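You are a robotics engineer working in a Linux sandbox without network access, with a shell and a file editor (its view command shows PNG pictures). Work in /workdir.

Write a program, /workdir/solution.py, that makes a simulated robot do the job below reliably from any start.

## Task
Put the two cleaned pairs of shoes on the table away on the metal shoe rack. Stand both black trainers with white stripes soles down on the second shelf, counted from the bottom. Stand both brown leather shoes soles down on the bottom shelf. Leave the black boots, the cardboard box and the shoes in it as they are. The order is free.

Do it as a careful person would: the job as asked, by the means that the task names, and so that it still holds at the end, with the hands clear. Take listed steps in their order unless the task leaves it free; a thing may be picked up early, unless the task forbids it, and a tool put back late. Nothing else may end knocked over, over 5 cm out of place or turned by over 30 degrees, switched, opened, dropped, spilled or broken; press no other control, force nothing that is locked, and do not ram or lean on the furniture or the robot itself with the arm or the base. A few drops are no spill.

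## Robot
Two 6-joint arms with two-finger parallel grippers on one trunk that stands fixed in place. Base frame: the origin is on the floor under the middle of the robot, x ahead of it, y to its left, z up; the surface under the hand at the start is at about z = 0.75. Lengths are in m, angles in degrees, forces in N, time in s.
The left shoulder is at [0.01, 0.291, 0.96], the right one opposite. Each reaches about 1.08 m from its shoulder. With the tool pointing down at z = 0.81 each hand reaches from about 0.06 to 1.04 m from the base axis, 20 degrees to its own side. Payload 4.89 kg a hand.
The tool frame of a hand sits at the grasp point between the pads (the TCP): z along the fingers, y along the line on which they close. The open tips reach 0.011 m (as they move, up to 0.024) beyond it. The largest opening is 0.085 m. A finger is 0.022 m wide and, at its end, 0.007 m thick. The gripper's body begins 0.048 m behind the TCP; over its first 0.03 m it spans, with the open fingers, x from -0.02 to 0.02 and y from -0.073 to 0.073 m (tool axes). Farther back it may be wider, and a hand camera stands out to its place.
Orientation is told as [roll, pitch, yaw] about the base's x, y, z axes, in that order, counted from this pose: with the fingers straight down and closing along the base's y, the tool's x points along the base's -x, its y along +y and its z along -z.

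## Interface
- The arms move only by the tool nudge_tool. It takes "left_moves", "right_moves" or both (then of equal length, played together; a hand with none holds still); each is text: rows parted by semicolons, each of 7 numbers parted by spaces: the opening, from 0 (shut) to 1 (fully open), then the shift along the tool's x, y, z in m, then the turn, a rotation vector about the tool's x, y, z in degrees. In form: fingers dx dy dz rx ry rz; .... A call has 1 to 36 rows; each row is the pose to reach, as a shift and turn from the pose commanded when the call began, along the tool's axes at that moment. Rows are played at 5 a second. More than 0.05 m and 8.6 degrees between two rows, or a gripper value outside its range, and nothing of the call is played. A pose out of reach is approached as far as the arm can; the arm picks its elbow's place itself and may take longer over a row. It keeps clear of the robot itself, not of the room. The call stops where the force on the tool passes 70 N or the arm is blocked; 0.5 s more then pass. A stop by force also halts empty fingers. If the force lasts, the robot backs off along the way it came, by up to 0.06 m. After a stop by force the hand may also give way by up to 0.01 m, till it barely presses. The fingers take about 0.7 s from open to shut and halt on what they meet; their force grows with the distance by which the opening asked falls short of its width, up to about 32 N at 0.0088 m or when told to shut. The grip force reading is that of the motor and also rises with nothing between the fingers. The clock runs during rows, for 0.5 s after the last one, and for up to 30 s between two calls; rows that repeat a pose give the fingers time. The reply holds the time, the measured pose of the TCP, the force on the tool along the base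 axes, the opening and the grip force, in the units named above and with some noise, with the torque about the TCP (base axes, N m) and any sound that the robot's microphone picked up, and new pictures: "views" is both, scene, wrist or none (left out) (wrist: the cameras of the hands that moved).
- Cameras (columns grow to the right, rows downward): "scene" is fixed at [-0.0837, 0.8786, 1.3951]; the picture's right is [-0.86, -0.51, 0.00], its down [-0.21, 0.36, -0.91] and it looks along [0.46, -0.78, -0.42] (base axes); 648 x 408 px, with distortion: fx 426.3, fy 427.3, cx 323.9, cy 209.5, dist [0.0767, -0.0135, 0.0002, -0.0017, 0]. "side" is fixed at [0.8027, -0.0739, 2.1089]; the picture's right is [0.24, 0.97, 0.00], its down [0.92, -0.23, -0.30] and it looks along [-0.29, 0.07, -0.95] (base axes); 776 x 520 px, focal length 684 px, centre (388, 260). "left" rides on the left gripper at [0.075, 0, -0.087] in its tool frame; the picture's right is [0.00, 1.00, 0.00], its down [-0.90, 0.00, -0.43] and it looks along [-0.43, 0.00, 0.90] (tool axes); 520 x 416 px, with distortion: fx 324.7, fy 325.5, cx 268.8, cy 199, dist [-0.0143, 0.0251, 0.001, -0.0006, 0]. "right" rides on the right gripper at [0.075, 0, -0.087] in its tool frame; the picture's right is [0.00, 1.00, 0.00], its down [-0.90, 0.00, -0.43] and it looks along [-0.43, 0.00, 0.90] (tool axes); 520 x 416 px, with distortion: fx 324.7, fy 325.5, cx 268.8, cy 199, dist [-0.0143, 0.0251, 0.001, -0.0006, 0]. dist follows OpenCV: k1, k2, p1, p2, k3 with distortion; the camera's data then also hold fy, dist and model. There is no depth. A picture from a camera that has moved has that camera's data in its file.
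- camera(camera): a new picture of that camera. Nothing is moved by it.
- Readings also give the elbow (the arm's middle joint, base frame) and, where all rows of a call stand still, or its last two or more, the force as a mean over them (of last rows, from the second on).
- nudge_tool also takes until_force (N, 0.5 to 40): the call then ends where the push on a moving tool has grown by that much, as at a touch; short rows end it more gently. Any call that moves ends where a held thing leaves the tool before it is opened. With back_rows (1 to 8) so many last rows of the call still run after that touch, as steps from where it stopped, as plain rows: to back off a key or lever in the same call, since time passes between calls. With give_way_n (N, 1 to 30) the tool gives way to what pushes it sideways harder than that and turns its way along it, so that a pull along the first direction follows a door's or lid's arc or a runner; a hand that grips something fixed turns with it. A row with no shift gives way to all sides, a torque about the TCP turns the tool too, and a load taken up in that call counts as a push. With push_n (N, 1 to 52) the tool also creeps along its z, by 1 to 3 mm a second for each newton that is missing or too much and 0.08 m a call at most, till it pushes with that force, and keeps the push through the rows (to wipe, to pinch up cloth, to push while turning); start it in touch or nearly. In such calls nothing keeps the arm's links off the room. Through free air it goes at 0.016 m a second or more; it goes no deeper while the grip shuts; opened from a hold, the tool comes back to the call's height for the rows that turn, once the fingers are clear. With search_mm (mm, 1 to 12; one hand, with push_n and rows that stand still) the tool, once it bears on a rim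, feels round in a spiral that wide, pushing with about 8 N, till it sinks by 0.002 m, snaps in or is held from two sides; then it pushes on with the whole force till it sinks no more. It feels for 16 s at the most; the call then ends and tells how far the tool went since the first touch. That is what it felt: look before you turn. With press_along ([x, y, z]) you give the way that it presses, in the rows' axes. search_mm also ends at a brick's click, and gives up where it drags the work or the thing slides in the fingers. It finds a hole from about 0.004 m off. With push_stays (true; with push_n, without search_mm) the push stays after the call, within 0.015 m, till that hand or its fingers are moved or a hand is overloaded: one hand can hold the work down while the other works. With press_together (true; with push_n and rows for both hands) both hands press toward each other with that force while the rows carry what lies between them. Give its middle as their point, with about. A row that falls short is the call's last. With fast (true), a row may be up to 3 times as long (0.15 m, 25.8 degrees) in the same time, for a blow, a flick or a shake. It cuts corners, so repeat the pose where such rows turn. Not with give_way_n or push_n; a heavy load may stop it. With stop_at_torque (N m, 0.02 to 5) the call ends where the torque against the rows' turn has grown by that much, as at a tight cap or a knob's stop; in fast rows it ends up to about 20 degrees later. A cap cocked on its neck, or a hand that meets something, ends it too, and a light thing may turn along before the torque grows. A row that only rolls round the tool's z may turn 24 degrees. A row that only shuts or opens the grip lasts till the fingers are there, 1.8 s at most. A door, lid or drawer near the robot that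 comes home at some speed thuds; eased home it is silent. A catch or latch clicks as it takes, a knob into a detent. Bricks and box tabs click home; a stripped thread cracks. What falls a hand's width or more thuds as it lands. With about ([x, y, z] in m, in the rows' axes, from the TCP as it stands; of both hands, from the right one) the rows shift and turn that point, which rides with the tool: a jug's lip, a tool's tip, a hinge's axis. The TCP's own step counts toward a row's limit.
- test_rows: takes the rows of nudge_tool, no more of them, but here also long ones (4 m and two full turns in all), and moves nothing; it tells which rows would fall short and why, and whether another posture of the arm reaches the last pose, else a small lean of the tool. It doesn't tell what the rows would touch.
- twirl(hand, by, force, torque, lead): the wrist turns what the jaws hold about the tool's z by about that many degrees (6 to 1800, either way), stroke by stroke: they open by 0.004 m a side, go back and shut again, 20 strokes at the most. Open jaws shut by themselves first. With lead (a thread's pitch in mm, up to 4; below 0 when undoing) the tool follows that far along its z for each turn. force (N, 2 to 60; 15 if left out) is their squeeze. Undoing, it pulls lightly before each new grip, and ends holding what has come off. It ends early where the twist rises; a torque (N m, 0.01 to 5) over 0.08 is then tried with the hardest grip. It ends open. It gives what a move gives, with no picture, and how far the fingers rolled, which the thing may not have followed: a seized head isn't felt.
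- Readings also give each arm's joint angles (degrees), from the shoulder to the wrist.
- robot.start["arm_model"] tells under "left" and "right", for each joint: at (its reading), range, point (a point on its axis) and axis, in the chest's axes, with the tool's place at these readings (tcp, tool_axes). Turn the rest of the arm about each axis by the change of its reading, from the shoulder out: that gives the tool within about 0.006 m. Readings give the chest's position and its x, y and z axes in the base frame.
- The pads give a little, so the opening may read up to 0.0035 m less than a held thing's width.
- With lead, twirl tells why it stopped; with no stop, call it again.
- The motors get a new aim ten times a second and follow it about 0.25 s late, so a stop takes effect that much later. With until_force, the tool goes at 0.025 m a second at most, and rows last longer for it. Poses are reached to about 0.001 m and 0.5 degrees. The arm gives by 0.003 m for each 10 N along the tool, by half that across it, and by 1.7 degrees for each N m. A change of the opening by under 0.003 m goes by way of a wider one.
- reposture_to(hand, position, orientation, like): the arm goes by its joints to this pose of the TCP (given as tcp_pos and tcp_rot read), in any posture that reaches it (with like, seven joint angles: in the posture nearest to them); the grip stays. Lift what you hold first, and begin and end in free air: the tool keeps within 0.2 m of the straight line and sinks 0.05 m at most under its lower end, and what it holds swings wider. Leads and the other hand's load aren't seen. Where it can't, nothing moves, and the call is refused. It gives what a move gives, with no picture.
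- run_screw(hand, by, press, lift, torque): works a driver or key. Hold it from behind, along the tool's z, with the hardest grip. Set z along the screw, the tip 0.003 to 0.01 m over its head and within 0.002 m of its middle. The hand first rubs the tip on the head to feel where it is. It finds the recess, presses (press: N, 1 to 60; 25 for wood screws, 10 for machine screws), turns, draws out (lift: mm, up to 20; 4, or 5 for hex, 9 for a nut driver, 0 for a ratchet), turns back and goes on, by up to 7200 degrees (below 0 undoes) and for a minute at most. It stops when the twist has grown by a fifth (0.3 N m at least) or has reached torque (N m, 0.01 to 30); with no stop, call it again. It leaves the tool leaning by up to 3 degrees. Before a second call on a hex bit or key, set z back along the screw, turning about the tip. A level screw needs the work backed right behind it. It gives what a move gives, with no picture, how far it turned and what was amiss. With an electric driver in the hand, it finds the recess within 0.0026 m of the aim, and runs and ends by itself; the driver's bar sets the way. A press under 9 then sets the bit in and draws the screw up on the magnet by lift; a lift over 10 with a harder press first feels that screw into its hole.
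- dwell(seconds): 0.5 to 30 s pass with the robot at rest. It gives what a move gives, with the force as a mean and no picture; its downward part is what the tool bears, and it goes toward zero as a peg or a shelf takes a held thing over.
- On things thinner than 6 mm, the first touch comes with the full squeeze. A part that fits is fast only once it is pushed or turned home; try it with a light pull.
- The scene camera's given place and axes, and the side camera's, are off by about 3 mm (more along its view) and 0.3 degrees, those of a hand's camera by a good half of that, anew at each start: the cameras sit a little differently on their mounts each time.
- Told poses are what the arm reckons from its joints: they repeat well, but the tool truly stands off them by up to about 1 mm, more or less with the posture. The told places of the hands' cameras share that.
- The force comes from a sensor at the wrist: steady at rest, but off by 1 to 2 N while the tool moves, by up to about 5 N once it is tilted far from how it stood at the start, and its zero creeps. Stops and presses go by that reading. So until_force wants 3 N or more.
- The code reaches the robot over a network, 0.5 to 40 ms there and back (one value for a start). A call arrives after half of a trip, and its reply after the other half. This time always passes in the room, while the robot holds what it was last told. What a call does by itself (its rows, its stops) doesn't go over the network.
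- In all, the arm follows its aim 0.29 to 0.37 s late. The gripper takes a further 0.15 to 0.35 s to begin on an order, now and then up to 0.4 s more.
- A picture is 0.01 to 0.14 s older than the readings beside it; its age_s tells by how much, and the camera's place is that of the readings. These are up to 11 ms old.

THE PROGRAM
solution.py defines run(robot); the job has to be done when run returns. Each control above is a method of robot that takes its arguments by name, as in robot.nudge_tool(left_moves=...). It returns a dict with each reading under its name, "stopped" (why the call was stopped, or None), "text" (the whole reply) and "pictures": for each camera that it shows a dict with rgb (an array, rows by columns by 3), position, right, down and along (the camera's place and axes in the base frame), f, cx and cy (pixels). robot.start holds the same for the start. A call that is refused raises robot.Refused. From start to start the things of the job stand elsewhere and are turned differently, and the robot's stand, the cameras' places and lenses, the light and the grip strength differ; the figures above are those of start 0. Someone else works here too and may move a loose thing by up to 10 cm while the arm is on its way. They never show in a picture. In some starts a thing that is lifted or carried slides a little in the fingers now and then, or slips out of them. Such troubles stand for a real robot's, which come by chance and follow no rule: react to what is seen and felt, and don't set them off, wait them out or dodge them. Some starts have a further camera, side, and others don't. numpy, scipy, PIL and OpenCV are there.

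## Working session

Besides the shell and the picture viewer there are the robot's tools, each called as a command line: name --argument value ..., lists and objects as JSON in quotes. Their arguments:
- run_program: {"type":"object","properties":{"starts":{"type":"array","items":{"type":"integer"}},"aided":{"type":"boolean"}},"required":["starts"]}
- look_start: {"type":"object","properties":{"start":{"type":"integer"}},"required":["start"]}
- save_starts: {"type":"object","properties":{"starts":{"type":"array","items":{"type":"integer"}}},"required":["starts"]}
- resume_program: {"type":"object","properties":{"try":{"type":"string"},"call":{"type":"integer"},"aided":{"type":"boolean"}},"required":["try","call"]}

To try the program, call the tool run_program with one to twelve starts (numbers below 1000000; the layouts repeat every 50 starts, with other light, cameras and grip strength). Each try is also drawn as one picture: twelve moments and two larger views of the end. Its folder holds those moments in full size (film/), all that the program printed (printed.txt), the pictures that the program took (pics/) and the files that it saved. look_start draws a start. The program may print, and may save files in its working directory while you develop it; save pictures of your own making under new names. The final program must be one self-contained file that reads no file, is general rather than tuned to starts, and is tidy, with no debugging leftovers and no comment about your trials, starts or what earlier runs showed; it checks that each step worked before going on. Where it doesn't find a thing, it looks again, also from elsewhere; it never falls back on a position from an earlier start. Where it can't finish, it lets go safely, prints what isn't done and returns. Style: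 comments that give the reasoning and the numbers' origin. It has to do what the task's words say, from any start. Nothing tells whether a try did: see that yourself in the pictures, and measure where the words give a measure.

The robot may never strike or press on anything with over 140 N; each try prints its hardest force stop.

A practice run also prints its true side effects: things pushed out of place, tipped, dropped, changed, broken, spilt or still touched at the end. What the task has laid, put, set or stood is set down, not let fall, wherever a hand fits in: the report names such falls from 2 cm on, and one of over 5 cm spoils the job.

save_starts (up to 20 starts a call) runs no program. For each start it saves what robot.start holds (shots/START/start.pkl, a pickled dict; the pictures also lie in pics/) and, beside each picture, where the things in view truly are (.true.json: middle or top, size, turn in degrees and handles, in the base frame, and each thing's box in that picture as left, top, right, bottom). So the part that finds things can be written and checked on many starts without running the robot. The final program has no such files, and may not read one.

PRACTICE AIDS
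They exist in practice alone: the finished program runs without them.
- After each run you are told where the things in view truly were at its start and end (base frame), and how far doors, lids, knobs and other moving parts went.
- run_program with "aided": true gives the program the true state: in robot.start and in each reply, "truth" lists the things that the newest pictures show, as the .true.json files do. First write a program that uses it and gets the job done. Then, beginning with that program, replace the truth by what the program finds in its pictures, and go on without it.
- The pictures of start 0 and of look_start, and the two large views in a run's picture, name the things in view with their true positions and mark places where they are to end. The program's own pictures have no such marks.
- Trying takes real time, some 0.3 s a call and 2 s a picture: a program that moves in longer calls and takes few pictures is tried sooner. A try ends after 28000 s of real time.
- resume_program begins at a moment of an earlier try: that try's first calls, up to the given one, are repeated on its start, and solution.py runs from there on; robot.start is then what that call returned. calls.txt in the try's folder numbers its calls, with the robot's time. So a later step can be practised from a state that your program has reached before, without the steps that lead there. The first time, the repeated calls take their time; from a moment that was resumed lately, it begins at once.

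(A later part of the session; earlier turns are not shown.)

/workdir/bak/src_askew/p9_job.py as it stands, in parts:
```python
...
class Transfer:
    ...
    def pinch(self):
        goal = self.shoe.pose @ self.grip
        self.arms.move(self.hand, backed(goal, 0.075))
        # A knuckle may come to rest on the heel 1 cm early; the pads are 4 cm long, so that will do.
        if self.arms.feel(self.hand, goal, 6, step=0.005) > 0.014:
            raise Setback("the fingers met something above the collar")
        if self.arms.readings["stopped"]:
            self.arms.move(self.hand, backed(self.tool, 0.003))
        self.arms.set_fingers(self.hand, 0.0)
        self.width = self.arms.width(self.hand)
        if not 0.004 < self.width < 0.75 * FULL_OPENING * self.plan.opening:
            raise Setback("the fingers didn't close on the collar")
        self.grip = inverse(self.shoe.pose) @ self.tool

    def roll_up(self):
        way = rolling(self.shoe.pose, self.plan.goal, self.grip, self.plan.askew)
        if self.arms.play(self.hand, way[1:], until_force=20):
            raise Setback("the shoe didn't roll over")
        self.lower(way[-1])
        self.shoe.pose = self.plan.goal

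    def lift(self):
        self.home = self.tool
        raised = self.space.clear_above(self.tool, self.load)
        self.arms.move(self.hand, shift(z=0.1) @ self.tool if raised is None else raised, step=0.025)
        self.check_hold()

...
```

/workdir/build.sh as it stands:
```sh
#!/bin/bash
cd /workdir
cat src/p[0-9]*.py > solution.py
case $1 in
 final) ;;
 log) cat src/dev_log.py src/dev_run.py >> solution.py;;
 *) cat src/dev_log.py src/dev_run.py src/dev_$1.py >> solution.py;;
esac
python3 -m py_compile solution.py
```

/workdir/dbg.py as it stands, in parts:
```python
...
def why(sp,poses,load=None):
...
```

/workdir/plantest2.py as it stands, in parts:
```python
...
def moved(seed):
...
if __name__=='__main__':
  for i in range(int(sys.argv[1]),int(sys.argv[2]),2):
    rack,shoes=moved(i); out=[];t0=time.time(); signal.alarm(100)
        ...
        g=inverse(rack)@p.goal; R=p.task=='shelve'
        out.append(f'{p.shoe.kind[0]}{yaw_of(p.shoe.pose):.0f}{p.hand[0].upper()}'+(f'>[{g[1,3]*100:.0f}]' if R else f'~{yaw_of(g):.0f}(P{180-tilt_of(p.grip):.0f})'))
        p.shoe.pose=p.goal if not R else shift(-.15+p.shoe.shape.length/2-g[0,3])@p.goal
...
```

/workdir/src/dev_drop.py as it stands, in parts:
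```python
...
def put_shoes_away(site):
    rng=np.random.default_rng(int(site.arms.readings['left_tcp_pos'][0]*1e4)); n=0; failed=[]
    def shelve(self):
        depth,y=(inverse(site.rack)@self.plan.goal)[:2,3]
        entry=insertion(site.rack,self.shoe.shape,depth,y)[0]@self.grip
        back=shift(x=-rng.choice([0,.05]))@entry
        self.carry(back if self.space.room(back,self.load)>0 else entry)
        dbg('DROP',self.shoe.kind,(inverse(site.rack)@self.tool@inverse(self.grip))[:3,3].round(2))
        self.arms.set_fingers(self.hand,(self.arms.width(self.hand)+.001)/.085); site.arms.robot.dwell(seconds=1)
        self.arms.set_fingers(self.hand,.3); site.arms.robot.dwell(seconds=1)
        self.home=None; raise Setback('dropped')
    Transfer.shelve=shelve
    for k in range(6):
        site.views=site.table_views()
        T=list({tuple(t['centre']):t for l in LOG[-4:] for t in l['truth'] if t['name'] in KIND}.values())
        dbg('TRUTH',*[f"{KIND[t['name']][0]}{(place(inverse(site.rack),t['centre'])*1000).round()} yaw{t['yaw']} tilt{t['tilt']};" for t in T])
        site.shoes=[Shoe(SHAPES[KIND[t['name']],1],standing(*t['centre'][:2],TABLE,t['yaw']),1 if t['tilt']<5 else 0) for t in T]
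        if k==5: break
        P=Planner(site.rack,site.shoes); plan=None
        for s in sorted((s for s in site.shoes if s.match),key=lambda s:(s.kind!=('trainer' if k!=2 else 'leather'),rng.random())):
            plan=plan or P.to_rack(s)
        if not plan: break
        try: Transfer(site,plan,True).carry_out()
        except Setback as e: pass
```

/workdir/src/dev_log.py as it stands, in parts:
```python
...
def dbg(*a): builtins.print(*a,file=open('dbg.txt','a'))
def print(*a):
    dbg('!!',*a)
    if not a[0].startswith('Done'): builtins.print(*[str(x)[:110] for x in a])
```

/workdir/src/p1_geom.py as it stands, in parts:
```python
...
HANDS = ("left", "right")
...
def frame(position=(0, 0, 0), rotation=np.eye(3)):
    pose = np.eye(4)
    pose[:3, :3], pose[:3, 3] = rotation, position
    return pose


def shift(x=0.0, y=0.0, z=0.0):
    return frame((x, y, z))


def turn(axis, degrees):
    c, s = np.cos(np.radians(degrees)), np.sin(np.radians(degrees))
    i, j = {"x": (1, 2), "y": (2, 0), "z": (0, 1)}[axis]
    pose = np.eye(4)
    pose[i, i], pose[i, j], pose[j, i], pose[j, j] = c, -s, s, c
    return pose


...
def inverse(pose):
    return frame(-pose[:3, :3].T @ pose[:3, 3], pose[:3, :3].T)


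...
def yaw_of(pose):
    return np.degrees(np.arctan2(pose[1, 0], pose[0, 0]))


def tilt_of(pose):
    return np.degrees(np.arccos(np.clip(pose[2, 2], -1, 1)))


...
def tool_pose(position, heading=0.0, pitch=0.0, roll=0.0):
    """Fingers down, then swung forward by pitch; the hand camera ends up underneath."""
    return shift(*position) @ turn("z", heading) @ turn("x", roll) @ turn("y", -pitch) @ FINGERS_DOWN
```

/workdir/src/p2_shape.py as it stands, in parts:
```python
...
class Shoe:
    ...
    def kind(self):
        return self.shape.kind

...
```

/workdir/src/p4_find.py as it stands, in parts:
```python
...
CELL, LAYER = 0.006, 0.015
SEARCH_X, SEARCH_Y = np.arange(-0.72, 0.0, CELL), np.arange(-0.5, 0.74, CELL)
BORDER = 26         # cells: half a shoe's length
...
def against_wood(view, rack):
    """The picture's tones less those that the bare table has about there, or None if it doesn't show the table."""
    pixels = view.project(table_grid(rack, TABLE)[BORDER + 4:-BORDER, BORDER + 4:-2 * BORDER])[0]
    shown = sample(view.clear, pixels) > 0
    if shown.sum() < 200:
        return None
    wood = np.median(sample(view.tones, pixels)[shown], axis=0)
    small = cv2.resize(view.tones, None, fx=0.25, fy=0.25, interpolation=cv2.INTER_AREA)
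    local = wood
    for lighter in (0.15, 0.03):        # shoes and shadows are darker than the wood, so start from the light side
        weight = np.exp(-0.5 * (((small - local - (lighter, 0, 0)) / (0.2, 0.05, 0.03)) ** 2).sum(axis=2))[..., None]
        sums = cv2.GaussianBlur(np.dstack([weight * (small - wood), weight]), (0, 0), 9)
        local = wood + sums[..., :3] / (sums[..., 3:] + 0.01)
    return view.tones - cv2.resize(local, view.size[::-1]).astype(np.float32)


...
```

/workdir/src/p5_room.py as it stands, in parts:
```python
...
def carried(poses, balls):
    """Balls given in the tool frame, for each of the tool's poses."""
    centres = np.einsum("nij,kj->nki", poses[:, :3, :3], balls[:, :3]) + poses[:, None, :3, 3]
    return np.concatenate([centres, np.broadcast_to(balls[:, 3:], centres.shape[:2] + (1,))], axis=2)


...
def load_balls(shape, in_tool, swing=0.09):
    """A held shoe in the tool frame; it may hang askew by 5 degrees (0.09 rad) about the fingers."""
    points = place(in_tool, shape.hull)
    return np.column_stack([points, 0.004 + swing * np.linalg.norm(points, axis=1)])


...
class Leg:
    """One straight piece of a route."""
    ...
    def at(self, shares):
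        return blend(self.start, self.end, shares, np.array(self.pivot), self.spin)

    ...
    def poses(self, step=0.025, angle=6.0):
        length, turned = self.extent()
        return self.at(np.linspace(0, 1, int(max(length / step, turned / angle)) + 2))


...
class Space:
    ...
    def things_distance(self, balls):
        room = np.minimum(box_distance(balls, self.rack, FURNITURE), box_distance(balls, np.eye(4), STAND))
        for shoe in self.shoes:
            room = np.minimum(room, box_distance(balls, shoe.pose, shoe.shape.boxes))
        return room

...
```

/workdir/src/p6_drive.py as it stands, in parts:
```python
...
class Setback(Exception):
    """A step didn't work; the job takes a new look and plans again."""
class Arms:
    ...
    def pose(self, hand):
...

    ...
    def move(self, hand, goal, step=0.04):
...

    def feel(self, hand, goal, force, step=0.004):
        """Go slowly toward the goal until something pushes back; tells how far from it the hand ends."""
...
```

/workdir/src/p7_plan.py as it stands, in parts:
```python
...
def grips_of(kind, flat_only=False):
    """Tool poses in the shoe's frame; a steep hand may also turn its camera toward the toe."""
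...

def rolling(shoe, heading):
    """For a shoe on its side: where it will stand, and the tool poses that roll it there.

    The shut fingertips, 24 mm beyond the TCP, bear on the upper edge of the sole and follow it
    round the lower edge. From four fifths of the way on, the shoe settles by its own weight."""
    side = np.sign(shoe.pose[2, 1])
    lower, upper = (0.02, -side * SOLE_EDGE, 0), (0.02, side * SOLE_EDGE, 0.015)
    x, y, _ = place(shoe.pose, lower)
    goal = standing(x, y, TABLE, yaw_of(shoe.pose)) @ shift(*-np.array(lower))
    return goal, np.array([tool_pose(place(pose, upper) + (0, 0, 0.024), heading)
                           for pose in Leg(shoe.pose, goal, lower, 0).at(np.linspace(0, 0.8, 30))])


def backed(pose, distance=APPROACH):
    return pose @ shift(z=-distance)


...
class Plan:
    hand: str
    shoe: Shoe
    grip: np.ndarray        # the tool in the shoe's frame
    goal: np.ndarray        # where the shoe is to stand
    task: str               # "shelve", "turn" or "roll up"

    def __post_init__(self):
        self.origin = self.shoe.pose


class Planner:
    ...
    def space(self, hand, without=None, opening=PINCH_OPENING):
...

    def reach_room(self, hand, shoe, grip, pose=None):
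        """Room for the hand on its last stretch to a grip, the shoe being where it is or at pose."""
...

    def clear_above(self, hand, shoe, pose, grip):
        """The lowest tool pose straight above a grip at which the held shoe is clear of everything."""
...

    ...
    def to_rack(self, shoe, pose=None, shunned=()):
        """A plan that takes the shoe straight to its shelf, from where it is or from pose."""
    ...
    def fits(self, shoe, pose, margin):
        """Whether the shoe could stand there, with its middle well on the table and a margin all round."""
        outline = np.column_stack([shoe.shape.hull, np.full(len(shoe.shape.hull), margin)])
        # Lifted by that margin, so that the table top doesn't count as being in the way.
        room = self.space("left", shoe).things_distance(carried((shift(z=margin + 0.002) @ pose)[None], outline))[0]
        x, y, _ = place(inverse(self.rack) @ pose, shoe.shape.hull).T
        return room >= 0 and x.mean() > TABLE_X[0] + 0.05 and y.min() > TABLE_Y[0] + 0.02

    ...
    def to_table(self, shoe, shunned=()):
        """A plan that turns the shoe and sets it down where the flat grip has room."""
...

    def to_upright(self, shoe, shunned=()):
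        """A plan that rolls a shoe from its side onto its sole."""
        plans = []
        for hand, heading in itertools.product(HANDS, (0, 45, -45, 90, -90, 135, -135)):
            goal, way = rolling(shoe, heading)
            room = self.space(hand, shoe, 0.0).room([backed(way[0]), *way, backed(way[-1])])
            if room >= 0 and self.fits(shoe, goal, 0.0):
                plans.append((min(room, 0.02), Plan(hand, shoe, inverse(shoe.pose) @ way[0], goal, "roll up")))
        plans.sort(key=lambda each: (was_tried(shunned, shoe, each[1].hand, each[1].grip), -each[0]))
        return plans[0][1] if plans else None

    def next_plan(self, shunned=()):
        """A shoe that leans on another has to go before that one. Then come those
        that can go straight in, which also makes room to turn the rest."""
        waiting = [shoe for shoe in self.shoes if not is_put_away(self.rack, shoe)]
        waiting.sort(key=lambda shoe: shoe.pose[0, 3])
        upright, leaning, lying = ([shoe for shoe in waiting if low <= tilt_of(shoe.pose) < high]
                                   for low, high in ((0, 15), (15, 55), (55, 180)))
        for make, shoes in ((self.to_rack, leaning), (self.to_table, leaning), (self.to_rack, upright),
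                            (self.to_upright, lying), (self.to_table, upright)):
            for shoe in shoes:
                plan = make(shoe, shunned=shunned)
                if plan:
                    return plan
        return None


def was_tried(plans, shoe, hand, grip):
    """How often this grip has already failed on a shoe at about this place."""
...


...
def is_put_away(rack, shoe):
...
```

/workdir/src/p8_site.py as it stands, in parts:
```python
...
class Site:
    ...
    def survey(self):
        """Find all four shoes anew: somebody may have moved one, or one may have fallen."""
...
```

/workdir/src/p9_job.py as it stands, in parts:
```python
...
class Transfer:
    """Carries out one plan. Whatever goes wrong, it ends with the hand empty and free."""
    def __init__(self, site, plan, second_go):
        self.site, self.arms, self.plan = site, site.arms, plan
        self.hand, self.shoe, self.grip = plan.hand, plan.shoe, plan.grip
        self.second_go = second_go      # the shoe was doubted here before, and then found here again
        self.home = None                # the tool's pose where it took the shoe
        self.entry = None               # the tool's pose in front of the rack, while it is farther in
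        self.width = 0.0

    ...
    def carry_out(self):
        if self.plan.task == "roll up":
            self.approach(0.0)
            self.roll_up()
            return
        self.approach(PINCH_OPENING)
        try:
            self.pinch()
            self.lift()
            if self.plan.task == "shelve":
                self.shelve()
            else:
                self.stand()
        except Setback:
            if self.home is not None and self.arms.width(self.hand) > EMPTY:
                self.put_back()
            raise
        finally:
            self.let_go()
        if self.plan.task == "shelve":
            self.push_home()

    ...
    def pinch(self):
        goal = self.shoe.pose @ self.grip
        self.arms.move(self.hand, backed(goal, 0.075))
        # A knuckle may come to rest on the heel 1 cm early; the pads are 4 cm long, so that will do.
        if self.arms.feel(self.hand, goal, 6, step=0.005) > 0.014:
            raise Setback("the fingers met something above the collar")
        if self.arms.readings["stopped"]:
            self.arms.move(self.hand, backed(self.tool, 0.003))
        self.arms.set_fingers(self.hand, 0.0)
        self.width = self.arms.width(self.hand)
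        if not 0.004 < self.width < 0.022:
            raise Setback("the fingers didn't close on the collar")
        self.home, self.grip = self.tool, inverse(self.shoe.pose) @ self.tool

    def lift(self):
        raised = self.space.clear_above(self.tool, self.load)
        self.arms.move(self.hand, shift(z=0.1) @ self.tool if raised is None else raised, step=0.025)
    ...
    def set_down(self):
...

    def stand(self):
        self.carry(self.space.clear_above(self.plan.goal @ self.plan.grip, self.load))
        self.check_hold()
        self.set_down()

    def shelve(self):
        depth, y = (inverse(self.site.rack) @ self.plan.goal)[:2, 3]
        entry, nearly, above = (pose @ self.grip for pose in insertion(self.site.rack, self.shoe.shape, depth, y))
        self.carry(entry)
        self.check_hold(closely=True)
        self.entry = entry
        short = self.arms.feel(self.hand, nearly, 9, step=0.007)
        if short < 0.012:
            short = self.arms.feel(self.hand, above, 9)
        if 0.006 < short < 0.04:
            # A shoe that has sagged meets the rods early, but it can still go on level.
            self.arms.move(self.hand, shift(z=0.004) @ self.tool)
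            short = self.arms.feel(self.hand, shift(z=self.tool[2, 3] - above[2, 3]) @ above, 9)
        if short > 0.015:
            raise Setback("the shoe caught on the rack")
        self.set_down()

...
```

```bash
cd /workdir && cat > t2.py <<'E'
from plantest2 import *
for i in map(int,sys.argv[1:]):
    rack,shoes=moved(i)
    for k in range(12):
        p=Planner(rack,shoes).next_plan()
        if not p: break
        g=inverse(rack)@p.goal; p.shoe.pose=p.goal if p.task!='shelve' else shift(-.15+p.shoe.shape.length/2-g[0,3])@p.goal
    P=Planner(rack,shoes)
    for s in shoes:
        if is_put_away(rack,s): continue
        o=sorted(((P.reach_room(h,s,g),h,g) for h in HANDS for g in grips_of(s.kind)),key=lambda o:-o[0])
        r,h,g=o[0]; t=s.pose@g
        print(i,s.kind[0],((inverse(rack)@s.pose)[:2,3]*1000).round(),round(yaw_of(s.pose)),'n',sum(x[0]>=0 for x in o),f'P{180-tilt_of(g):.0f}',why(P.space(h,s),Leg(backed(t),t).at([0,.35,.7,1]))[0],'| above',[P.clear_above(h,s,s.pose,g) is not None for r,h,g in o if r>=0], why(P.space(h,s),shift(z=.07)@t,load_balls(s.shape,inverse(g)))[0])
E
timeout 300 python3 t2.py 14 16 26 30 34 64 66 102 108 116 1 17 27 37 59 73 99 101; for r in 008_start1 009_start5 016_start13; do grep -h survey runs/$r/dbg.txt | head -3 | cut -c1-150; done
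```

```text
14 t [-199.   63.] -88 n 0 P6 -0.01 trainer0 arm27 | above [] -0.018 leather0 load[-0.184 -0.001  0.042]
16 t [-160.   96.] -90 n 0 P12 -0.045 trainer0 arm25 | above [] -0.045 trainer0 arm26
26 t [-186.  107.] -64 n 7 P44 0.031 F14 arm25 | above [False, False, False, False, False, False, False] -0.026 F3 load[-0.103  0.064  0.152]
30 t [-251.  211.] -79 n 2 P6 0.014 F11 hand[ 0.     0.    -0.125] | above [False, False] -0.004 F11 load[-0.033 -0.06   0.077]
34 t [-201.   39.] -89 n 0 P44 -0.005 F12 arm25 | above [] -0.016 leather0 load[-0.063  0.072  0.103]
64 t [-189.   96.] -100 n 0 P6 -0.042 trainer0 arm27 | above [] -0.043 trainer0 arm27
66 t [-168.  205.] -77 n 0 P6 -0.024 F7 arm26 | above [] -0.029 F3 load[ 0.207 -0.092  0.034]
102 l [-242. -275.] 15 n 8 P45 0.034 F0 hand[ 0.    -0.021  0.011] | above [False, False, False, False, False, False, False, False] -0.009 F3 load[-0.105 -0.032  0.147]
108 t [-262.  212.] -89 n 1 P6 0.005 F11 hand[-0.043  0.    -0.113] | above [False] -0.003 F11 load[-0.033 -0.06   0.077]
116 t [-153.  139.] -73 n 0 P12 -0.017 F14 arm18 | above [] -0.029 F3 load[-0.196  0.075  0.071]
1 t [-163.  141.] -78 n 0 P12 -0.02 F7 arm26 | above [] -0.029 F3 load[-0.196  0.075  0.071]
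17 t [-510.  458.] -5 n 0 P44 -0.099 other  | above [] -0.088 other 
27 t [-225.  143.] -97 n 0 P6 -0.007 F14 arm18 | above [] 0.007 trainer0 arm26
37 t [-172.  155.] -85 n 0 P6 -0.012 F14 arm18 | above [] -0.026 F3 load[-0.178  0.089  0.032]
59 t [-273.  223.] 91 n 20 P44 0.06 F0 hand[ 0.    -0.021  0.011] | above [False, False, False, False, False, False, False, False, False, False, False, False, False, False, False, False, False, False, False, False] -0.018 F11 load[-0.097 -0.039  0.189]
73 t [-164.  156.] -90 n 0 P6 -0.039 trainer0 arm27 | above [] -0.04 trainer0 arm27
99 t [-192.  163.] 86 n 10 P44 0.009 leather0 hand[ 0.    -0.05  -0.068] | above [False, False, False, False, False, False, False, False, False, False] -0.004 F3 load[-0.084 -0.065  0.131]
101 l [-257. -275.] 14 n 10 P45 0.034 F0 hand[ 0.    -0.021  0.011] | above [False, False, False, False, False, False, False, False, False, False] -0.007 F3 load[-0.112 -0.022  0.158]
survey t30.5 log10 t-1(-225,162,750|-75 m0.68) t+1(-458,214,750|-37 m0.66) l+1(-456,-122,750|-0 m0.59) l-1(-302,-224,750|-1 m0.63)
survey t139.4 log19 l+1(-15,-42,871|1 m0.67) t-1(-225,162,750|-75 m0.67) t+1(-458,214,750|-37 m0.67) l-1(-301,-224,750|-1 m0.59)
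survey t178.4 log26 l+1(-15,-42,871|1 m0.66) t-1(-225,162,750|-75 m0.68) t+1(-458,214,750|-36 m0.68) l-1(-329,-170,750|9 m0.55)grep: runs/008_start1/dbg.txt: No such file or directory
grep: runs/009_start5/dbg.txt: No such file or directory
```

```bash
cd /workdir
python3 - <<'E'
p=open('src/p7_plan.py').read()
p=p.replace('''def rolling(shoe, heading):''','''def dragging_grips(kind):
    """Grips at the lowest point of the collar, from all sides. They needn't bear the shoe's weight."""
    x, z = {"trainer": (-0.088, 0.087), "leather": (-0.08, 0.06)}[kind]
    return [tool_pose((x, side * 0.028, z), 0, pitch, side * lean) @ turn("z", spin)
            for lean in LEANS for pitch in (15, 0, 30, -15, -30) for side in (1, -1)
            for spin in ((0, 180) if pitch < 10 else (0,))]


LEANS=(4,-10,-20)
def rolling(shoe, heading):''')
p=p.replace('''    def to_upright(self''','''    def to_open(self, shoe, shunned=()):
        """A plan that drags the shoe out of a corner, to a place from which there is a plan for it."""
        options = [(hand, grip) for grip in dragging_grips(shoe.kind) for hand in HANDS
                   if self.reach_room(hand, shoe, grip) >= 0]
        options.sort(key=lambda option: was_tried(shunned, shoe, *option))
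        for distance, direction in itertools.product((0.06, 0.1, 0.15), (180, 135, -135, 90, -90, 45, -45, 0)):
            goal = frame(turn("z", direction)[:3, 0] * distance) @ shoe.pose
            way = Leg(shoe.pose, goal).poses()
            # The shoe's outline is only known to some millimetres, and it may start in touch with something.
            if not self.fits(shoe, goal, 0.015) or not all(self.fits(shoe, pose, -0.01) for pose in way[1:]):
                continue
            for hand, grip in options:
                if self.space(hand, shoe).room([*(way @ grip), backed(goal @ grip)]) >= 0:
                    moved = Shoe(shoe.shape, goal)
                    then = Planner(self.rack, [moved if other is shoe else other for other in self.shoes])
                    if then.to_rack(moved) or then.to_table(moved):
                        return Plan(hand, shoe, grip, goal, "drag")
                    break
        return None

    def to_upright(self''')
p=p.replace("(self.to_upright, lying), (self.to_table, upright)):","(self.to_upright, lying), (self.to_table, upright), (self.to_open, upright)):")
p=p.replace('"shelve", "turn" or "roll up"','"shelve", "turn", "drag" or "roll up"')
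p=p.replace('''        # Lifted by that margin, so that the table top doesn't count as being in the way.
        room = self.space("left", shoe).things_distance(carried((shift(z=margin + 0.002) @ pose)[None], outline))[0]
''','''        lifted = shift(z=max(margin, 0) + 0.002) @ pose     # so that the table top doesn't count as being in the way
        room = self.space("left", shoe).things_distance(carried(lifted[None], outline))[0]
''')
open('src/p7_plan.py','w').write(p)
p=open('plantest2.py').read()
p=p.replace("f'~{yaw_of(g):.0f}(P{180-tilt_of(p.grip):.0f})'","f'{p.task}{yaw_of(g):.0f}(P{np.degrees(np.arcsin(p.grip[0,2])):.0f}L{np.degrees(np.arcsin(p.grip[1,2]))*np.sign(p.grip[1,3]):.0f})'").replace("range(int(sys.argv[1]),int(sys.argv[2]),2)","(range(int(sys.argv[1]),int(sys.argv[2]),2) if len(sys.argv)==3 else map(int,sys.argv[1:]))")
open('plantest2.py','w').write(p)
E
export OMP_NUM_THREADS=1 OPENBLAS_NUM_THREADS=1
(timeout 560 python3 plantest2.py 14 16 26 30 34 64 66 102 108 > p0.txt 2>&1 & timeout 560 python3 plantest2.py 116 1 17 27 37 59 73 99 101 > p1.txt 2>&1; wait); cat p0.txt p1.txt
```

```text
14 OK  1s X1.00 t71L>[19] l0R>[-4] l177Rturn0(P20L1) l0R>[-21] t-88Ldrag-88(P0L4) t-88L>[3]
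16 OK  1s X1.00 t86L>[19] l4R>[-4] l0R>[-21] t-90Rdrag-90(P0L-10) t-90Lturn0(P-0L6) t0L>[3]
26 OK  1s X1.00 t148L>[19] l-129L>[-4] l0R>[-21] t-64Ldrag-64(P15L4) t-64L>[3]
30 OK  2s X0.80 l0R>[-4] t146Lturn0(P10L6) l-111R>[-21] t0R>[3] t-79Ldrag-79(P0L4) t-79L>[19]
34 OK  1s X1.00 l0R>[-4] l0R>[-21] t-158Lturn0(P10L6) t0L>[19] t-89Ldrag-89(P15L4) t-89L>[3]
64 OK  1s X1.00 l0R>[-4] l0R>[-21] t-158Lturn0(P10L6) t0L>[19] t-100Ldrag-100(P-30L3) t-100Lturn0(P-0L6) t0L>[3]
66 OK  6s X0.95 l0R>[-4] t-100L>[19] l0R>[-21] t-77Ldrag-77(P0L-10) t-77Lturn-20(P-0L6) t-20L>[3]
102 OK  2s X1.05 l-7R>[-4] t-157Lturn-60(P-0L6) t-60L>[19] t-76Lturn0(P-0L6) t0L>[3] l15Rdrag15(P15L4) l15R>[-21]
108 OK  3s X1.00 t162R>[3] l89Rturn0(P20L1) l0R>[-21] l0R>[-4] t-89Ldrag-89(P0L4) t-89Lturn0(P-0L6) t0L>[19]
116 OK  2s X1.00 t148L>[19] l-129L>[-4] l0R>[-21] t-73Ldrag-73(P15L-10) t-73Lturn0(P10L6) t0L>[3]
1 OK  2s X1.00 t38L>[19] l-84L>[-4] l0R>[-21] t-78Ldrag-78(P15L-10) t-78Lturn0(P-0L6) t0L>[3]
17 OK  3s X0.85 l88Rturn0(P20L1) l0R>[-4] l0L>[12] t-76Rturn0(P10L6) t0L>[19] t-5Ldrag-5(P-15L4) t-5Lturn0(P-0L6) t0L>[3]
27 OK  3s X1.00 t85L>[19] l90Rturn0(P20L1) l0R>[-4] l0R>[-21] t-97Rdrag-97(P-15L4) t-97Rturn0(P-0L6) t0L>[3]
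37 OK  13s X1.00 t127R>[3] l0R>[-21] l0R>[-4] t-85Ldrag-85(P0L-10) t-85Lturn0(P-0L6) t0L>[19]
59 OK  1s X1.00 t-58L>[19] l90Rturn0(P20L1) l0R>[-4] l0R>[-21] t91Ldrag91(P15L4) t91L>[3]
73 OK  9s X0.95 l0R>[-4] l0R>[-21] t-36Lturn20(P10L6) t20L>[19] t-90Ldrag-90(P-15L-10) t-90Lturn-20(P-0L6) t-20L>[3]
99 OK  1s X0.95 t72L>[19] l0R>[-4] l0R>[-21] t86Ldrag86(P15L4) t86L>[3]
101 OK  2s X1.00 t0L>[19] l-71R>[-4] t-76Lturn0(P-0L6) t0L>[3] l14Rdrag14(P15L4) l14R>[-21]
```

```bash
cd /workdir && python3 - <<'E'
p=open('src/p7_plan.py').read()
p=p.replace("for lean in LEANS for","for lean in (4, -10) for").replace("LEANS=(4,-10,-20)\n","")
open('src/p7_plan.py','w').write(p)
p=open('src/p9_job.py').read()
p=p.replace('''            self.pinch()
            self.lift()
            if self.plan.task == "shelve":
                self.shelve()
            else:
                self.stand()
''','''            self.pinch()
            {"shelve": self.shelve, "turn": self.stand, "drag": self.drag}[self.plan.task]()
''')
p=p.replace('''        self.home, self.grip = self.tool, inverse(self.shoe.pose) @ self.tool

    def lift(self):
''','''        self.grip = inverse(self.shoe.pose) @ self.tool

    def drag(self):
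        """Only the heel is raised a little; the toe may trail on the table."""
        goal = shift(*(self.plan.goal - self.plan.origin)[:3, 3]) @ self.tool
        self.arms.move(self.hand, shift(z=0.008) @ self.tool)
        short = self.arms.feel(self.hand, shift(z=0.008) @ goal, 12)
        self.set_down()
        if short > 0.015:
            raise Setback("the shoe caught on something")

    def lift(self):
        self.home = self.tool
''')
p=p.replace("    def stand(self):\n","    def stand(self):\n        self.lift()\n").replace("    def shelve(self):\n","    def shelve(self):\n        self.lift()\n")
p=p.replace("# the tool's pose where it took the shoe","# the tool's pose where it lifted the shoe")
open('src/p9_job.py','w').write(p)
p=open('src/p4_find.py').read()
p=p.replace("np.arange(-0.72, 0.0, CELL)","np.arange(-0.72, 0.05, CELL)").replace("[BORDER + 4:-BORDER, BORDER + 4:-2 * BORDER]","[BORDER + 4:-BORDER - 8, BORDER + 4:-2 * BORDER]")
open('src/p4_find.py','w').write(p)
E
cat > src/dev_drag.py <<'E'
def put_shoes_away(site):
    rng=np.random.default_rng(int(site.arms.readings['left_tcp_pos'][0]*1e4)); site.survey()
    for k in range(3):
        P=Planner(site.rack,site.shoes); plan=None
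        for _ in range(400):
            kind='leather' if k==1 else 'trainer'
            s=rng.choice([s for s in site.shoes if s.kind==kind]); G=dragging_grips(s.kind); g=G[rng.integers(len(G))]; h=rng.choice(HANDS)
            goal=frame(turn('z',rng.uniform(0,360))[:3,0]*rng.uniform(.06,.12))@s.pose
            if k==2 and _<300 and (inverse(site.rack)@goal)[0,3]>-.19+_*-.0005: pass
            elif k==2 and _<300: continue
            way=Leg(s.pose,goal).poses()
            if P.reach_room(h,s,g)>=0 and P.fits(s,goal,.01) and all(P.fits(s,p,-.003) for p in way[1:]) and P.space(h,s).room([*(way@g),backed(goal@g)])>=0:
                plan=Plan(str(h),s,g,goal,'drag'); break
        if not plan: continue
        dbg(f'DRAG P{np.degrees(np.arcsin(g[0,2])):.0f} L{np.degrees(np.arcsin(g[1,2]))*np.sign(g[1,3]):.0f}')
        try: Transfer(site,plan,False).carry_out()
        except Setback as e: print(f'Setback: {e}')
        site.survey()
E
./build.sh drag
export OMP_NUM_THREADS=1 OPENBLAS_NUM_THREADS=1; nohup timeout 1500 python3 plantest2.py 120 420 > p0.txt 2>&1 &
```

```text
(no output)
```

run_program --starts '[14,16,17,26,27]'

```text
start 14: the program ran to its end; ended at 210 s after 81 calls; force stops 0; side effects: none; picture: runs/019_start14/film.png
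truly, at the start (base frame, m): black trainer middle [0.747, 0.099, 0.811], turned -89.0 degrees; second rack shelf top [0.998, -0.027, 1.046], turned -90.0 degrees; black trainer middle [0.553, 0.299, 0.811], turned 71.0 degrees; leather shoe middle [0.566, -0.133, 0.792], turned 177.0 degrees; bottom rack shelf top [0.998, -0.027, 0.871], turned -90.0 degrees; leather shoe middle [0.695, -0.252, 0.792], turned 0.0 degrees
truly, at the end (base frame, m): black trainer middle [0.819, 0.095, 0.811], turned -87.0 degrees; second rack shelf top [0.998, -0.027, 1.046], turned -90.0 degrees; black trainer middle [0.62, 0.205, 0.811], turned 69.0 degrees; leather shoe middle [0.552, -0.026, 0.792], turned 174.0 degrees; bottom rack shelf top [0.998, -0.027, 0.871], turned -90.0 degrees; leather shoe middle [0.695, -0.252, 0.792], turned 0.0 degrees
truly, parts that move: front box flap turns from -245 (shut) to 0 (open) degrees: 0.1 at the start, 0.1 to 0.1 on the way, 0.1 at the end; right box flap turns from -255 (shut) to 0 (open) degrees: 0.1 at the start, 0.1 to 0.1 on the way, 0.1 at the end
Not done: 0 of 2 trainers are on the second shelf.
Not done: 0 of 2 leather shoes are on the bottom shelf.

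start 16: the program ran to its end; ended at 191 s after 80 calls; force stops 0; side effects: none; picture: runs/019_start16/film.png
truly, at the start (base frame, m): black trainer middle [0.773, 0.085, 0.811], turned -76.0 degrees; second rack shelf top [0.998, -0.077, 1.046], turned -90.0 degrees; black trainer middle [0.485, 0.283, 0.811], turned 86.0 degrees; leather shoe middle [0.597, -0.147, 0.792], turned 4.0 degrees; bottom rack shelf top [0.998, -0.077, 0.871], turned -90.0 degrees; leather shoe middle [0.695, -0.302, 0.792], turned 0.0 degrees
truly, at the end (base frame, m): black trainer middle [0.856, 0.025, 0.814], turned -63.0 degrees; second rack shelf top [0.998, -0.077, 1.046], turned -90.0 degrees; black trainer middle [0.585, 0.253, 0.811], turned 85.0 degrees; leather shoe middle [0.524, -0.211, 0.792], turned -5.0 degrees; bottom rack shelf top [0.998, -0.077, 0.871], turned -90.0 degrees; leather shoe middle [0.695, -0.303, 0.792], turned 0.0 degrees
truly, parts that move: front box flap turns from -245 (shut) to 0 (open) degrees: 0.1 at the start, 0.1 to 0.1 on the way, 0.1 at the end; right box flap turns from -255 (shut) to 0 (open) degrees: 0.1 at the start, 0.1 to 0.1 on the way, 0.1 at the end; scrubber handle turns from 0 (shut) to 80 (open) degrees: 14.9 at the start, 14.9 to 14.9 on the way, 14.9 at the end
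Not done: 0 of 2 trainers are on the second shelf.
Not done: 0 of 2 leather shoes are on the bottom shelf.

start 17: the program ran to its end; ended at 205 s after 82 calls; force stops 0; side effects: none; picture: runs/019_start17/film.png
truly, at the start (base frame, m): black trainer middle [0.623, 0.085, 0.811], turned -76.0 degrees; second rack shelf top [0.848, -0.077, 1.046], turned -90.0 degrees; black trainer middle [0.379, 0.336, 0.811], turned -2.0 degrees; leather shoe middle [0.342, -0.226, 0.792], turned 88.0 degrees; bottom rack shelf top [0.848, -0.077, 0.871], turned -90.0 degrees; leather shoe middle [0.545, -0.302, 0.792], turned 0.0 degrees; black boot middle [0.845, -0.213, 1.296], turned 3.0 degrees; black boot middle [0.845, -0.324, 1.296], turned -2.0 degrees; shoe rack middle [0.845, -0.081, 1.148], turned -90.0 degrees
truly, at the end (base frame, m): black trainer middle [0.648, 0.143, 0.811], turned -63.0 degrees; second rack shelf top [0.848, -0.077, 1.046], turned -90.0 degrees; black trainer middle [0.379, 0.336, 0.811], turned -2.0 degrees; leather shoe middle [0.342, -0.226, 0.792], turned 88.0 degrees; bottom rack shelf top [0.848, -0.077, 0.871], turned -90.0 degrees; leather shoe middle [0.591, -0.22, 0.792], turned -5.0 degrees
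truly, parts that move: front box flap turns from -245 (shut) to 0 (open) degrees: 0.1 at the start, 0.1 to 0.1 on the way, 0.1 at the end; right box flap turns from -255 (shut) to 0 (open) degrees: 0.1 at the start, 0.1 to 0.1 on the way, 0.1 at the end
Not done: 0 of 2 trainers are on the second shelf.
Not done: 0 of 2 leather shoes are on the bottom shelf.

start 26: the program ran to its end; ended at 189 s after 80 calls; force stops 0; side effects: none; picture: runs/019_start26/film.png
truly, at the start (base frame, m): black trainer middle [0.773, 0.135, 0.811], turned -76.0 degrees; second rack shelf top [0.998, -0.027, 1.046], turned -90.0 degrees; black trainer middle [0.533, 0.248, 0.811], turned 148.0 degrees; leather shoe middle [0.536, -0.03, 0.792], turned -129.0 degrees; bottom rack shelf top [0.998, -0.027, 0.871], turned -90.0 degrees; leather shoe middle [0.695, -0.252, 0.792], turned 0.0 degrees
truly, at the end (base frame, m): black trainer middle [0.822, 0.072, 0.812], turned -74.0 degrees; second rack shelf top [0.998, -0.027, 1.046], turned -90.0 degrees; black trainer middle [0.529, 0.333, 0.811], turned 138.0 degrees; leather shoe middle [0.536, -0.03, 0.792], turned -129.0 degrees; bottom rack shelf top [0.998, -0.027, 0.871], turned -90.0 degrees; leather shoe middle [0.772, -0.242, 0.792], turned -6.0 degrees
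truly, parts that move: front box flap turns from -245 (shut) to 0 (open) degrees: 0.1 at the start, 0.1 to 0.1 on the way, 0.1 at the end; right box flap turns from -255 (shut) to 0 (open) degrees: 0.1 at the start, 0.1 to 0.1 on the way, 0.1 at the end; scrubber handle turns from 0 (shut) to 80 (open) degrees: 14.9 at the start, 14.9 to 14.9 on the way, 14.9 at the end
Not done: 0 of 2 trainers are on the second shelf.
Not done: 0 of 2 leather shoes are on the bottom shelf.

start 27: the program ran to its end; ended at 174 s after 72 calls; force stops 0; side effects: none; picture: runs/019_start27/film.png
truly, at the start (base frame, m): black trainer middle [0.713, 0.062, 0.811], turned -91.0 degrees; second rack shelf top [0.998, -0.077, 1.046], turned -90.0 degrees; black trainer middle [0.487, 0.063, 0.811], turned 85.0 degrees; leather shoe middle [0.498, -0.317, 0.792], turned 90.0 degrees; bottom rack shelf top [0.998, -0.077, 0.871], turned -90.0 degrees; leather shoe middle [0.695, -0.302, 0.792], turned 0.0 degrees
truly, at the end (base frame, m): black trainer middle [0.763, 0.06, 0.811], turned -92.0 degrees; second rack shelf top [0.998, -0.077, 1.046], turned -90.0 degrees; black trainer middle [0.557, -0.008, 0.811], turned 74.0 degrees; leather shoe middle [0.498, -0.317, 0.792], turned 90.0 degrees; bottom rack shelf top [0.998, -0.077, 0.871], turned -90.0 degrees; leather shoe middle [0.772, -0.232, 0.792], turned 10.0 degrees
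truly, parts that move: front box flap turns from -245 (shut) to 0 (open) degrees: 0.1 at the start, 0.1 to 0.1 on the way, 0.1 at the end; right box flap turns from -255 (shut) to 0 (open) degrees: 0.1 at the start, 0.1 to 0.1 on the way, 0.1 at the end
Setback: the shoe is no longer where it was seen
Not done: 0 of 2 trainers are on the second shelf.
Not done: 0 of 2 leather shoes are on the bottom shelf.
```

```bash
cd /workdir; for r in runs/019_*; do echo $r; grep -v "approach n5\|Not done\|^rack" $r/dbg.txt | sed 's/stopped in row.*//; s/ m0.00//; s/heel.*//' | tr '\n' ' ' | sed 's/  */ /g; s/DRAG/\nDRAG/g; s/survey/\n  survey/g' | cut -c1-230; echo; done; grep -c OK p0.txt; grep -v OK p0.txt
```

```text
runs/019_start14

  survey t31.0 log10 t-1(-253,124,750|-88 m0.64) t+1(-448,321,750|71 m0.69) l-1(-302,-228,750|0 m0.62) l+1(-433,-109,750|178 m0.62) 
DRAG P-30 L3 plan left t+1(-448,321,750|71 m0.69) [-0.088 0.028 0.087] drag t+1(-387,232,750|71) approach n1 m0.64 feel pinch short1 w28.8 t52.1 closed w10.9 g22.6 feel drag short1 w10.1 t60.7 feel lower short15 w10.1 t62.6 
  survey t83.2 log15 t-1(-253,124,750|-87 m0.66) t+1(-380,229,750|69 m0.68) l-1(-302,-227,750|0 m0.62) l+1(-433,-109,750|178 m0.63) 
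DRAG P15 L4 plan left l+1(-433,-109,750|178 m0.63) [-0.08 0.028 0.06 ] drag l+1(-450,-7,750|178) approach n1 m0.65 feel pinch short0 w28.8 t106.7 closed w9.5 g22.3 feel drag short0 w9.5 t115.2 feel lower short15 w9.5 t117.2 
  survey t141.9 log20 t-1(-253,124,750|-87 m0.67) t+1(-380,229,750|69 m0.68) l-1(-301,-228,750|0 m0.62) l+1(-447,-2,750|174 m0.60) 
DRAG P-30 L3 plan right t-1(-253,124,750|-87 m0.67) [-0.088 -0.028 0.087] drag t-1(-187,119,750|-87) approach n1 m0.66 feel pinch short1 w28.8 t164.2 closed w10.9 g22.7 feel drag short2 w10.1 t170.8 feel lower short15 w10.1 t173.1
  survey t194.2 log25 t+1(-380,229,750|69 m0.68) t-1(-180,121,750|-86 m0.65) l-1(-301,-228,750|-0 m0.60) l+1(-447,-2,750|174 m0.62) wall 1025 cpu 20 {'nudge_tool': 960, 'camera': 44} pics 25 

runs/019_start16

  survey t28.7 log10 t+1(-516,354,750|85 m0.66) t-1(-228,160,750|-77 m0.61) l-1(-304,-231,750|0 m0.60) l+1(-402,-75,750|4 m0.55) 
DRAG P15 L4 plan left t+1(-516,354,750|85 m0.66) [-0.088 -0.028 0.087] drag t+1(-413,324,750|85) approach n1 m0.75 feel pinch short0 w28.8 t47.4 closed w9.6 g31.7 feel drag short1 w9.2 t55.7 feel lower short16 w9.2 t57.7 
  survey t75.8 log15 t-1(-228,160,750|-76 m0.62) l-1(-304,-230,750|1 m0.61) t+1(-415,325,750|85 m0.61) l+1(-403,-76,750|4 m0.56) 
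DRAG P15 L-10 plan right l+1(-403,-76,750|4 m0.56) [-0.08 0.028 0.06 ] drag l+1(-472,-122,750|4) approach n1 m0.53 feel pinch short1 w29.6 t96.8 closed w9.6 g31.7 feel drag short1 w9.6 t103.8 feel lower short14 w9.6 t105.6 
  survey t124.4 log20 t-1(-228,160,750|-76 m0.62) l+1(-476,-141,750|-4 m0.61) l-1(-303,-231,750|1 m0.61) t+1(-415,325,750|85 m0.62) 
DRAG P-30 L-9 plan right t-1(-228,160,750|-76 m0.62) [-0.088 -0.028 0.087] drag t-1(-167,88,750|-76) approach n1 m0.59 feel pinch short3 w29.2 t145.0 closed w9.2 g32.0 feel drag short1 w9.2 t153.4 feel lower short15 w9.2 t155.5 
  survey t174.8 log25 l+1(-476,-140,750|-4 m0.59) t+1(-415,325,750|85 m0.62) l-1(-304,-231,750|1 m0.60) t-1(-143,100,750|-62 m0.59) wall 937 cpu 20 {'nudge_tool': 881, 'camera': 37} pics 25 

runs/019_start17

  survey t30.3 log10 t-1(-228,160,750|-76 m0.64) t+1(-473,408,750|-1 m0.66) l-1(-303,-229,750|0 m0.56) l+1(-507,-154,750|87 m0.55) 
DRAG P-30 L-9 plan right t-1(-228,160,750|-76 m0.64) [-0.088 -0.028 0.087] drag t-1(-309,171,750|-76) approach n1 m0.63 feel pinch short9 w28.8 t53.2 closed w8.4 g29.9 feel drag short1 w8.4 t61.5 feel lower short16 w8.4 t63.4 
  survey t85.0 log15 t+1(-473,408,750|-1 m0.67) t-1(-288,185,750|-65 m0.65) l-1(-302,-229,750|-0 m0.56) l+1(-507,-154,750|88 m0.56) 
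DRAG P-15 L-10 plan left l-1(-302,-229,750|-0 m0.56) [-0.08 0.028 0.06 ] drag l-1(-254,-140,750|-0) approach n1 m0.58 feel pinch short1 w29.2 t106.8 closed w9.6 g30.1 feel drag short0 w9.6 t115.2 feel lower short15 w9.6 t117.2 
  survey t140.8 log20 t-1(-289,185,750|-65 m0.65) t+1(-473,409,750|-1 m0.65) l+1(-508,-154,750|88 m0.57) l-1(-256,-147,750|-5 m0.55) 
DRAG P-30 L3 plan right t-1(-289,185,750|-65 m0.65) [-0.088 -0.028 0.087] drag t-1(-210,213,750|-65) approach n1 m0.69 feel pinch short0 w28.8 t161.8 closed w10.0 g29.3 feel drag short2 w10.0 t168.9 feel lower short16 w10.0 t171.1
  survey t190.3 log25 t+1(-473,409,750|-1 m0.67) t-1(-203,218,750|-62 m0.66) l-1(-256,-146,750|-5 m0.54) l+1(-508,-154,750|88 m0.56) wall 1003 cpu 19 {'nudge_tool': 944, 'camera': 40} pics 25 

runs/019_start26

  survey t30.1 log10 t-1(-226,164,750|-76 m0.64) t+1(-465,276,750|148 m0.69) l-1(-304,-225,750|-0 m0.56) l+1(-464,-1,750|-128 m0.57) 
DRAG P0 L-10 plan right t+1(-465,276,750|148 m0.69) [-0.088 0.028 0.087] drag t+1(-487,347,750|148) approach n1 m0.56 feel pinch short8 w28.8 t52.4 closed w10.9 g22.7 feel drag short2 w8.3 t60.4 feel lower short15 w8.3 t62.6 
  survey t81.9 log15 t-1(-226,164,750|-76 m0.64) t+1(-470,362,750|138 m0.65) l+1(-464,-1,750|-128 m0.61) l-1(-304,-225,750|-0 m0.55) 
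DRAG P15 L-10 plan right l-1(-304,-225,750|-0 m0.55) [-0.08 0.028 0.06 ] drag l-1(-224,-208,750|-0) approach n1 m0.55 feel pinch short0 w29.1 t101.3 closed w9.6 g22.3 feel drag short2 w9.6 t108.4 feel lower short15 w9.6 t110.6 
  survey t129.4 log20 t-1(-226,164,750|-76 m0.65) t+1(-470,362,750|137 m0.68) l+1(-464,-1,750|-129 m0.58) l-1(-227,-214,750|-6 m0.52) 
DRAG P-15 L4 plan left t-1(-226,164,750|-76 m0.65) [-0.088 -0.028 0.087] drag t-1(-186,98,750|-76) approach n1 m0.76 feel pinch short1 w28.8 t146.7 closed w9.9 g22.9 feel drag short1 w9.6 t153.6 feel lower short16 w9.6 t155.6 
  survey t173.8 log25 t-1(-176,101,750|-74 m0.64) t+1(-469,362,750|138 m0.68) l-1(-226,-215,750|-7 m0.53) l+1(-463,-1,750|-128 m0.57) wall 934 cpu 18 {'nudge_tool': 878, 'camera': 37} pics 25 

runs/019_start27

  survey t29.7 log10 t+1(-510,139,750|84 m0.65) t-1(-285,140,750|-91 m0.64) l-1(-302,-225,750|-0 m0.60) l+1(-500,-239,750|90 m0.62) 
DRAG P-15 L-10 plan right t+1(-510,139,750|84 m0.65) [-0.088 0.028 0.087] drag t+1(-461,78,750|84) approach n1 m0.57 feel pinch short9 w29.3 t51.5 closed w8.2 g30.5 feel drag short2 w8.2 t59.4 feel lower short17 w8.2 t61.3 
  survey t81.3 log15 t-1(-285,139,750|-91 m0.64) t+1(-441,69,750|74 m0.63) l-1(-302,-225,750|-0 m0.61) l+1(-500,-239,750|90 m0.61) 
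DRAG P15 L-10 plan right l-1(-302,-225,750|-0 m0.61) [-0.08 -0.028 0.06 ] drag l-1(-219,-169,750|-0) approach n1 m0.60 feel pinch short1 w29.3 t101.8 closed w9.7 g30.6 feel drag short1 w9.7 t110.1 feel lower short14 w9.7 t112.0 
  survey t130.9 log20 t-1(-285,140,750|-91 m0.64) t+1(-441,69,750|74 m0.63) l-1(-225,-155,750|9 m0.62) l+1(-500,-239,750|90 m0.59) 
DRAG P-15 L-10 plan left t-1(-285,140,750|-91 m0.64) [-0.088 -0.028 0.087] drag t-1(-201,121,750|-91) approach n1 m0.26 !! Setback: the shoe is no longer where it was seen 
  survey t158.5 log25 t-1(-235,137,750|-91 m0.64) t+1(-441,69,750|74 m0.63) l-1(-225,-155,750|9 m0.61) l+1(-500,-239,750|90 m0.60) wall 857 cpu 19 {'nudge_tool': 802, 'camera': 37} pics 25 

150
```

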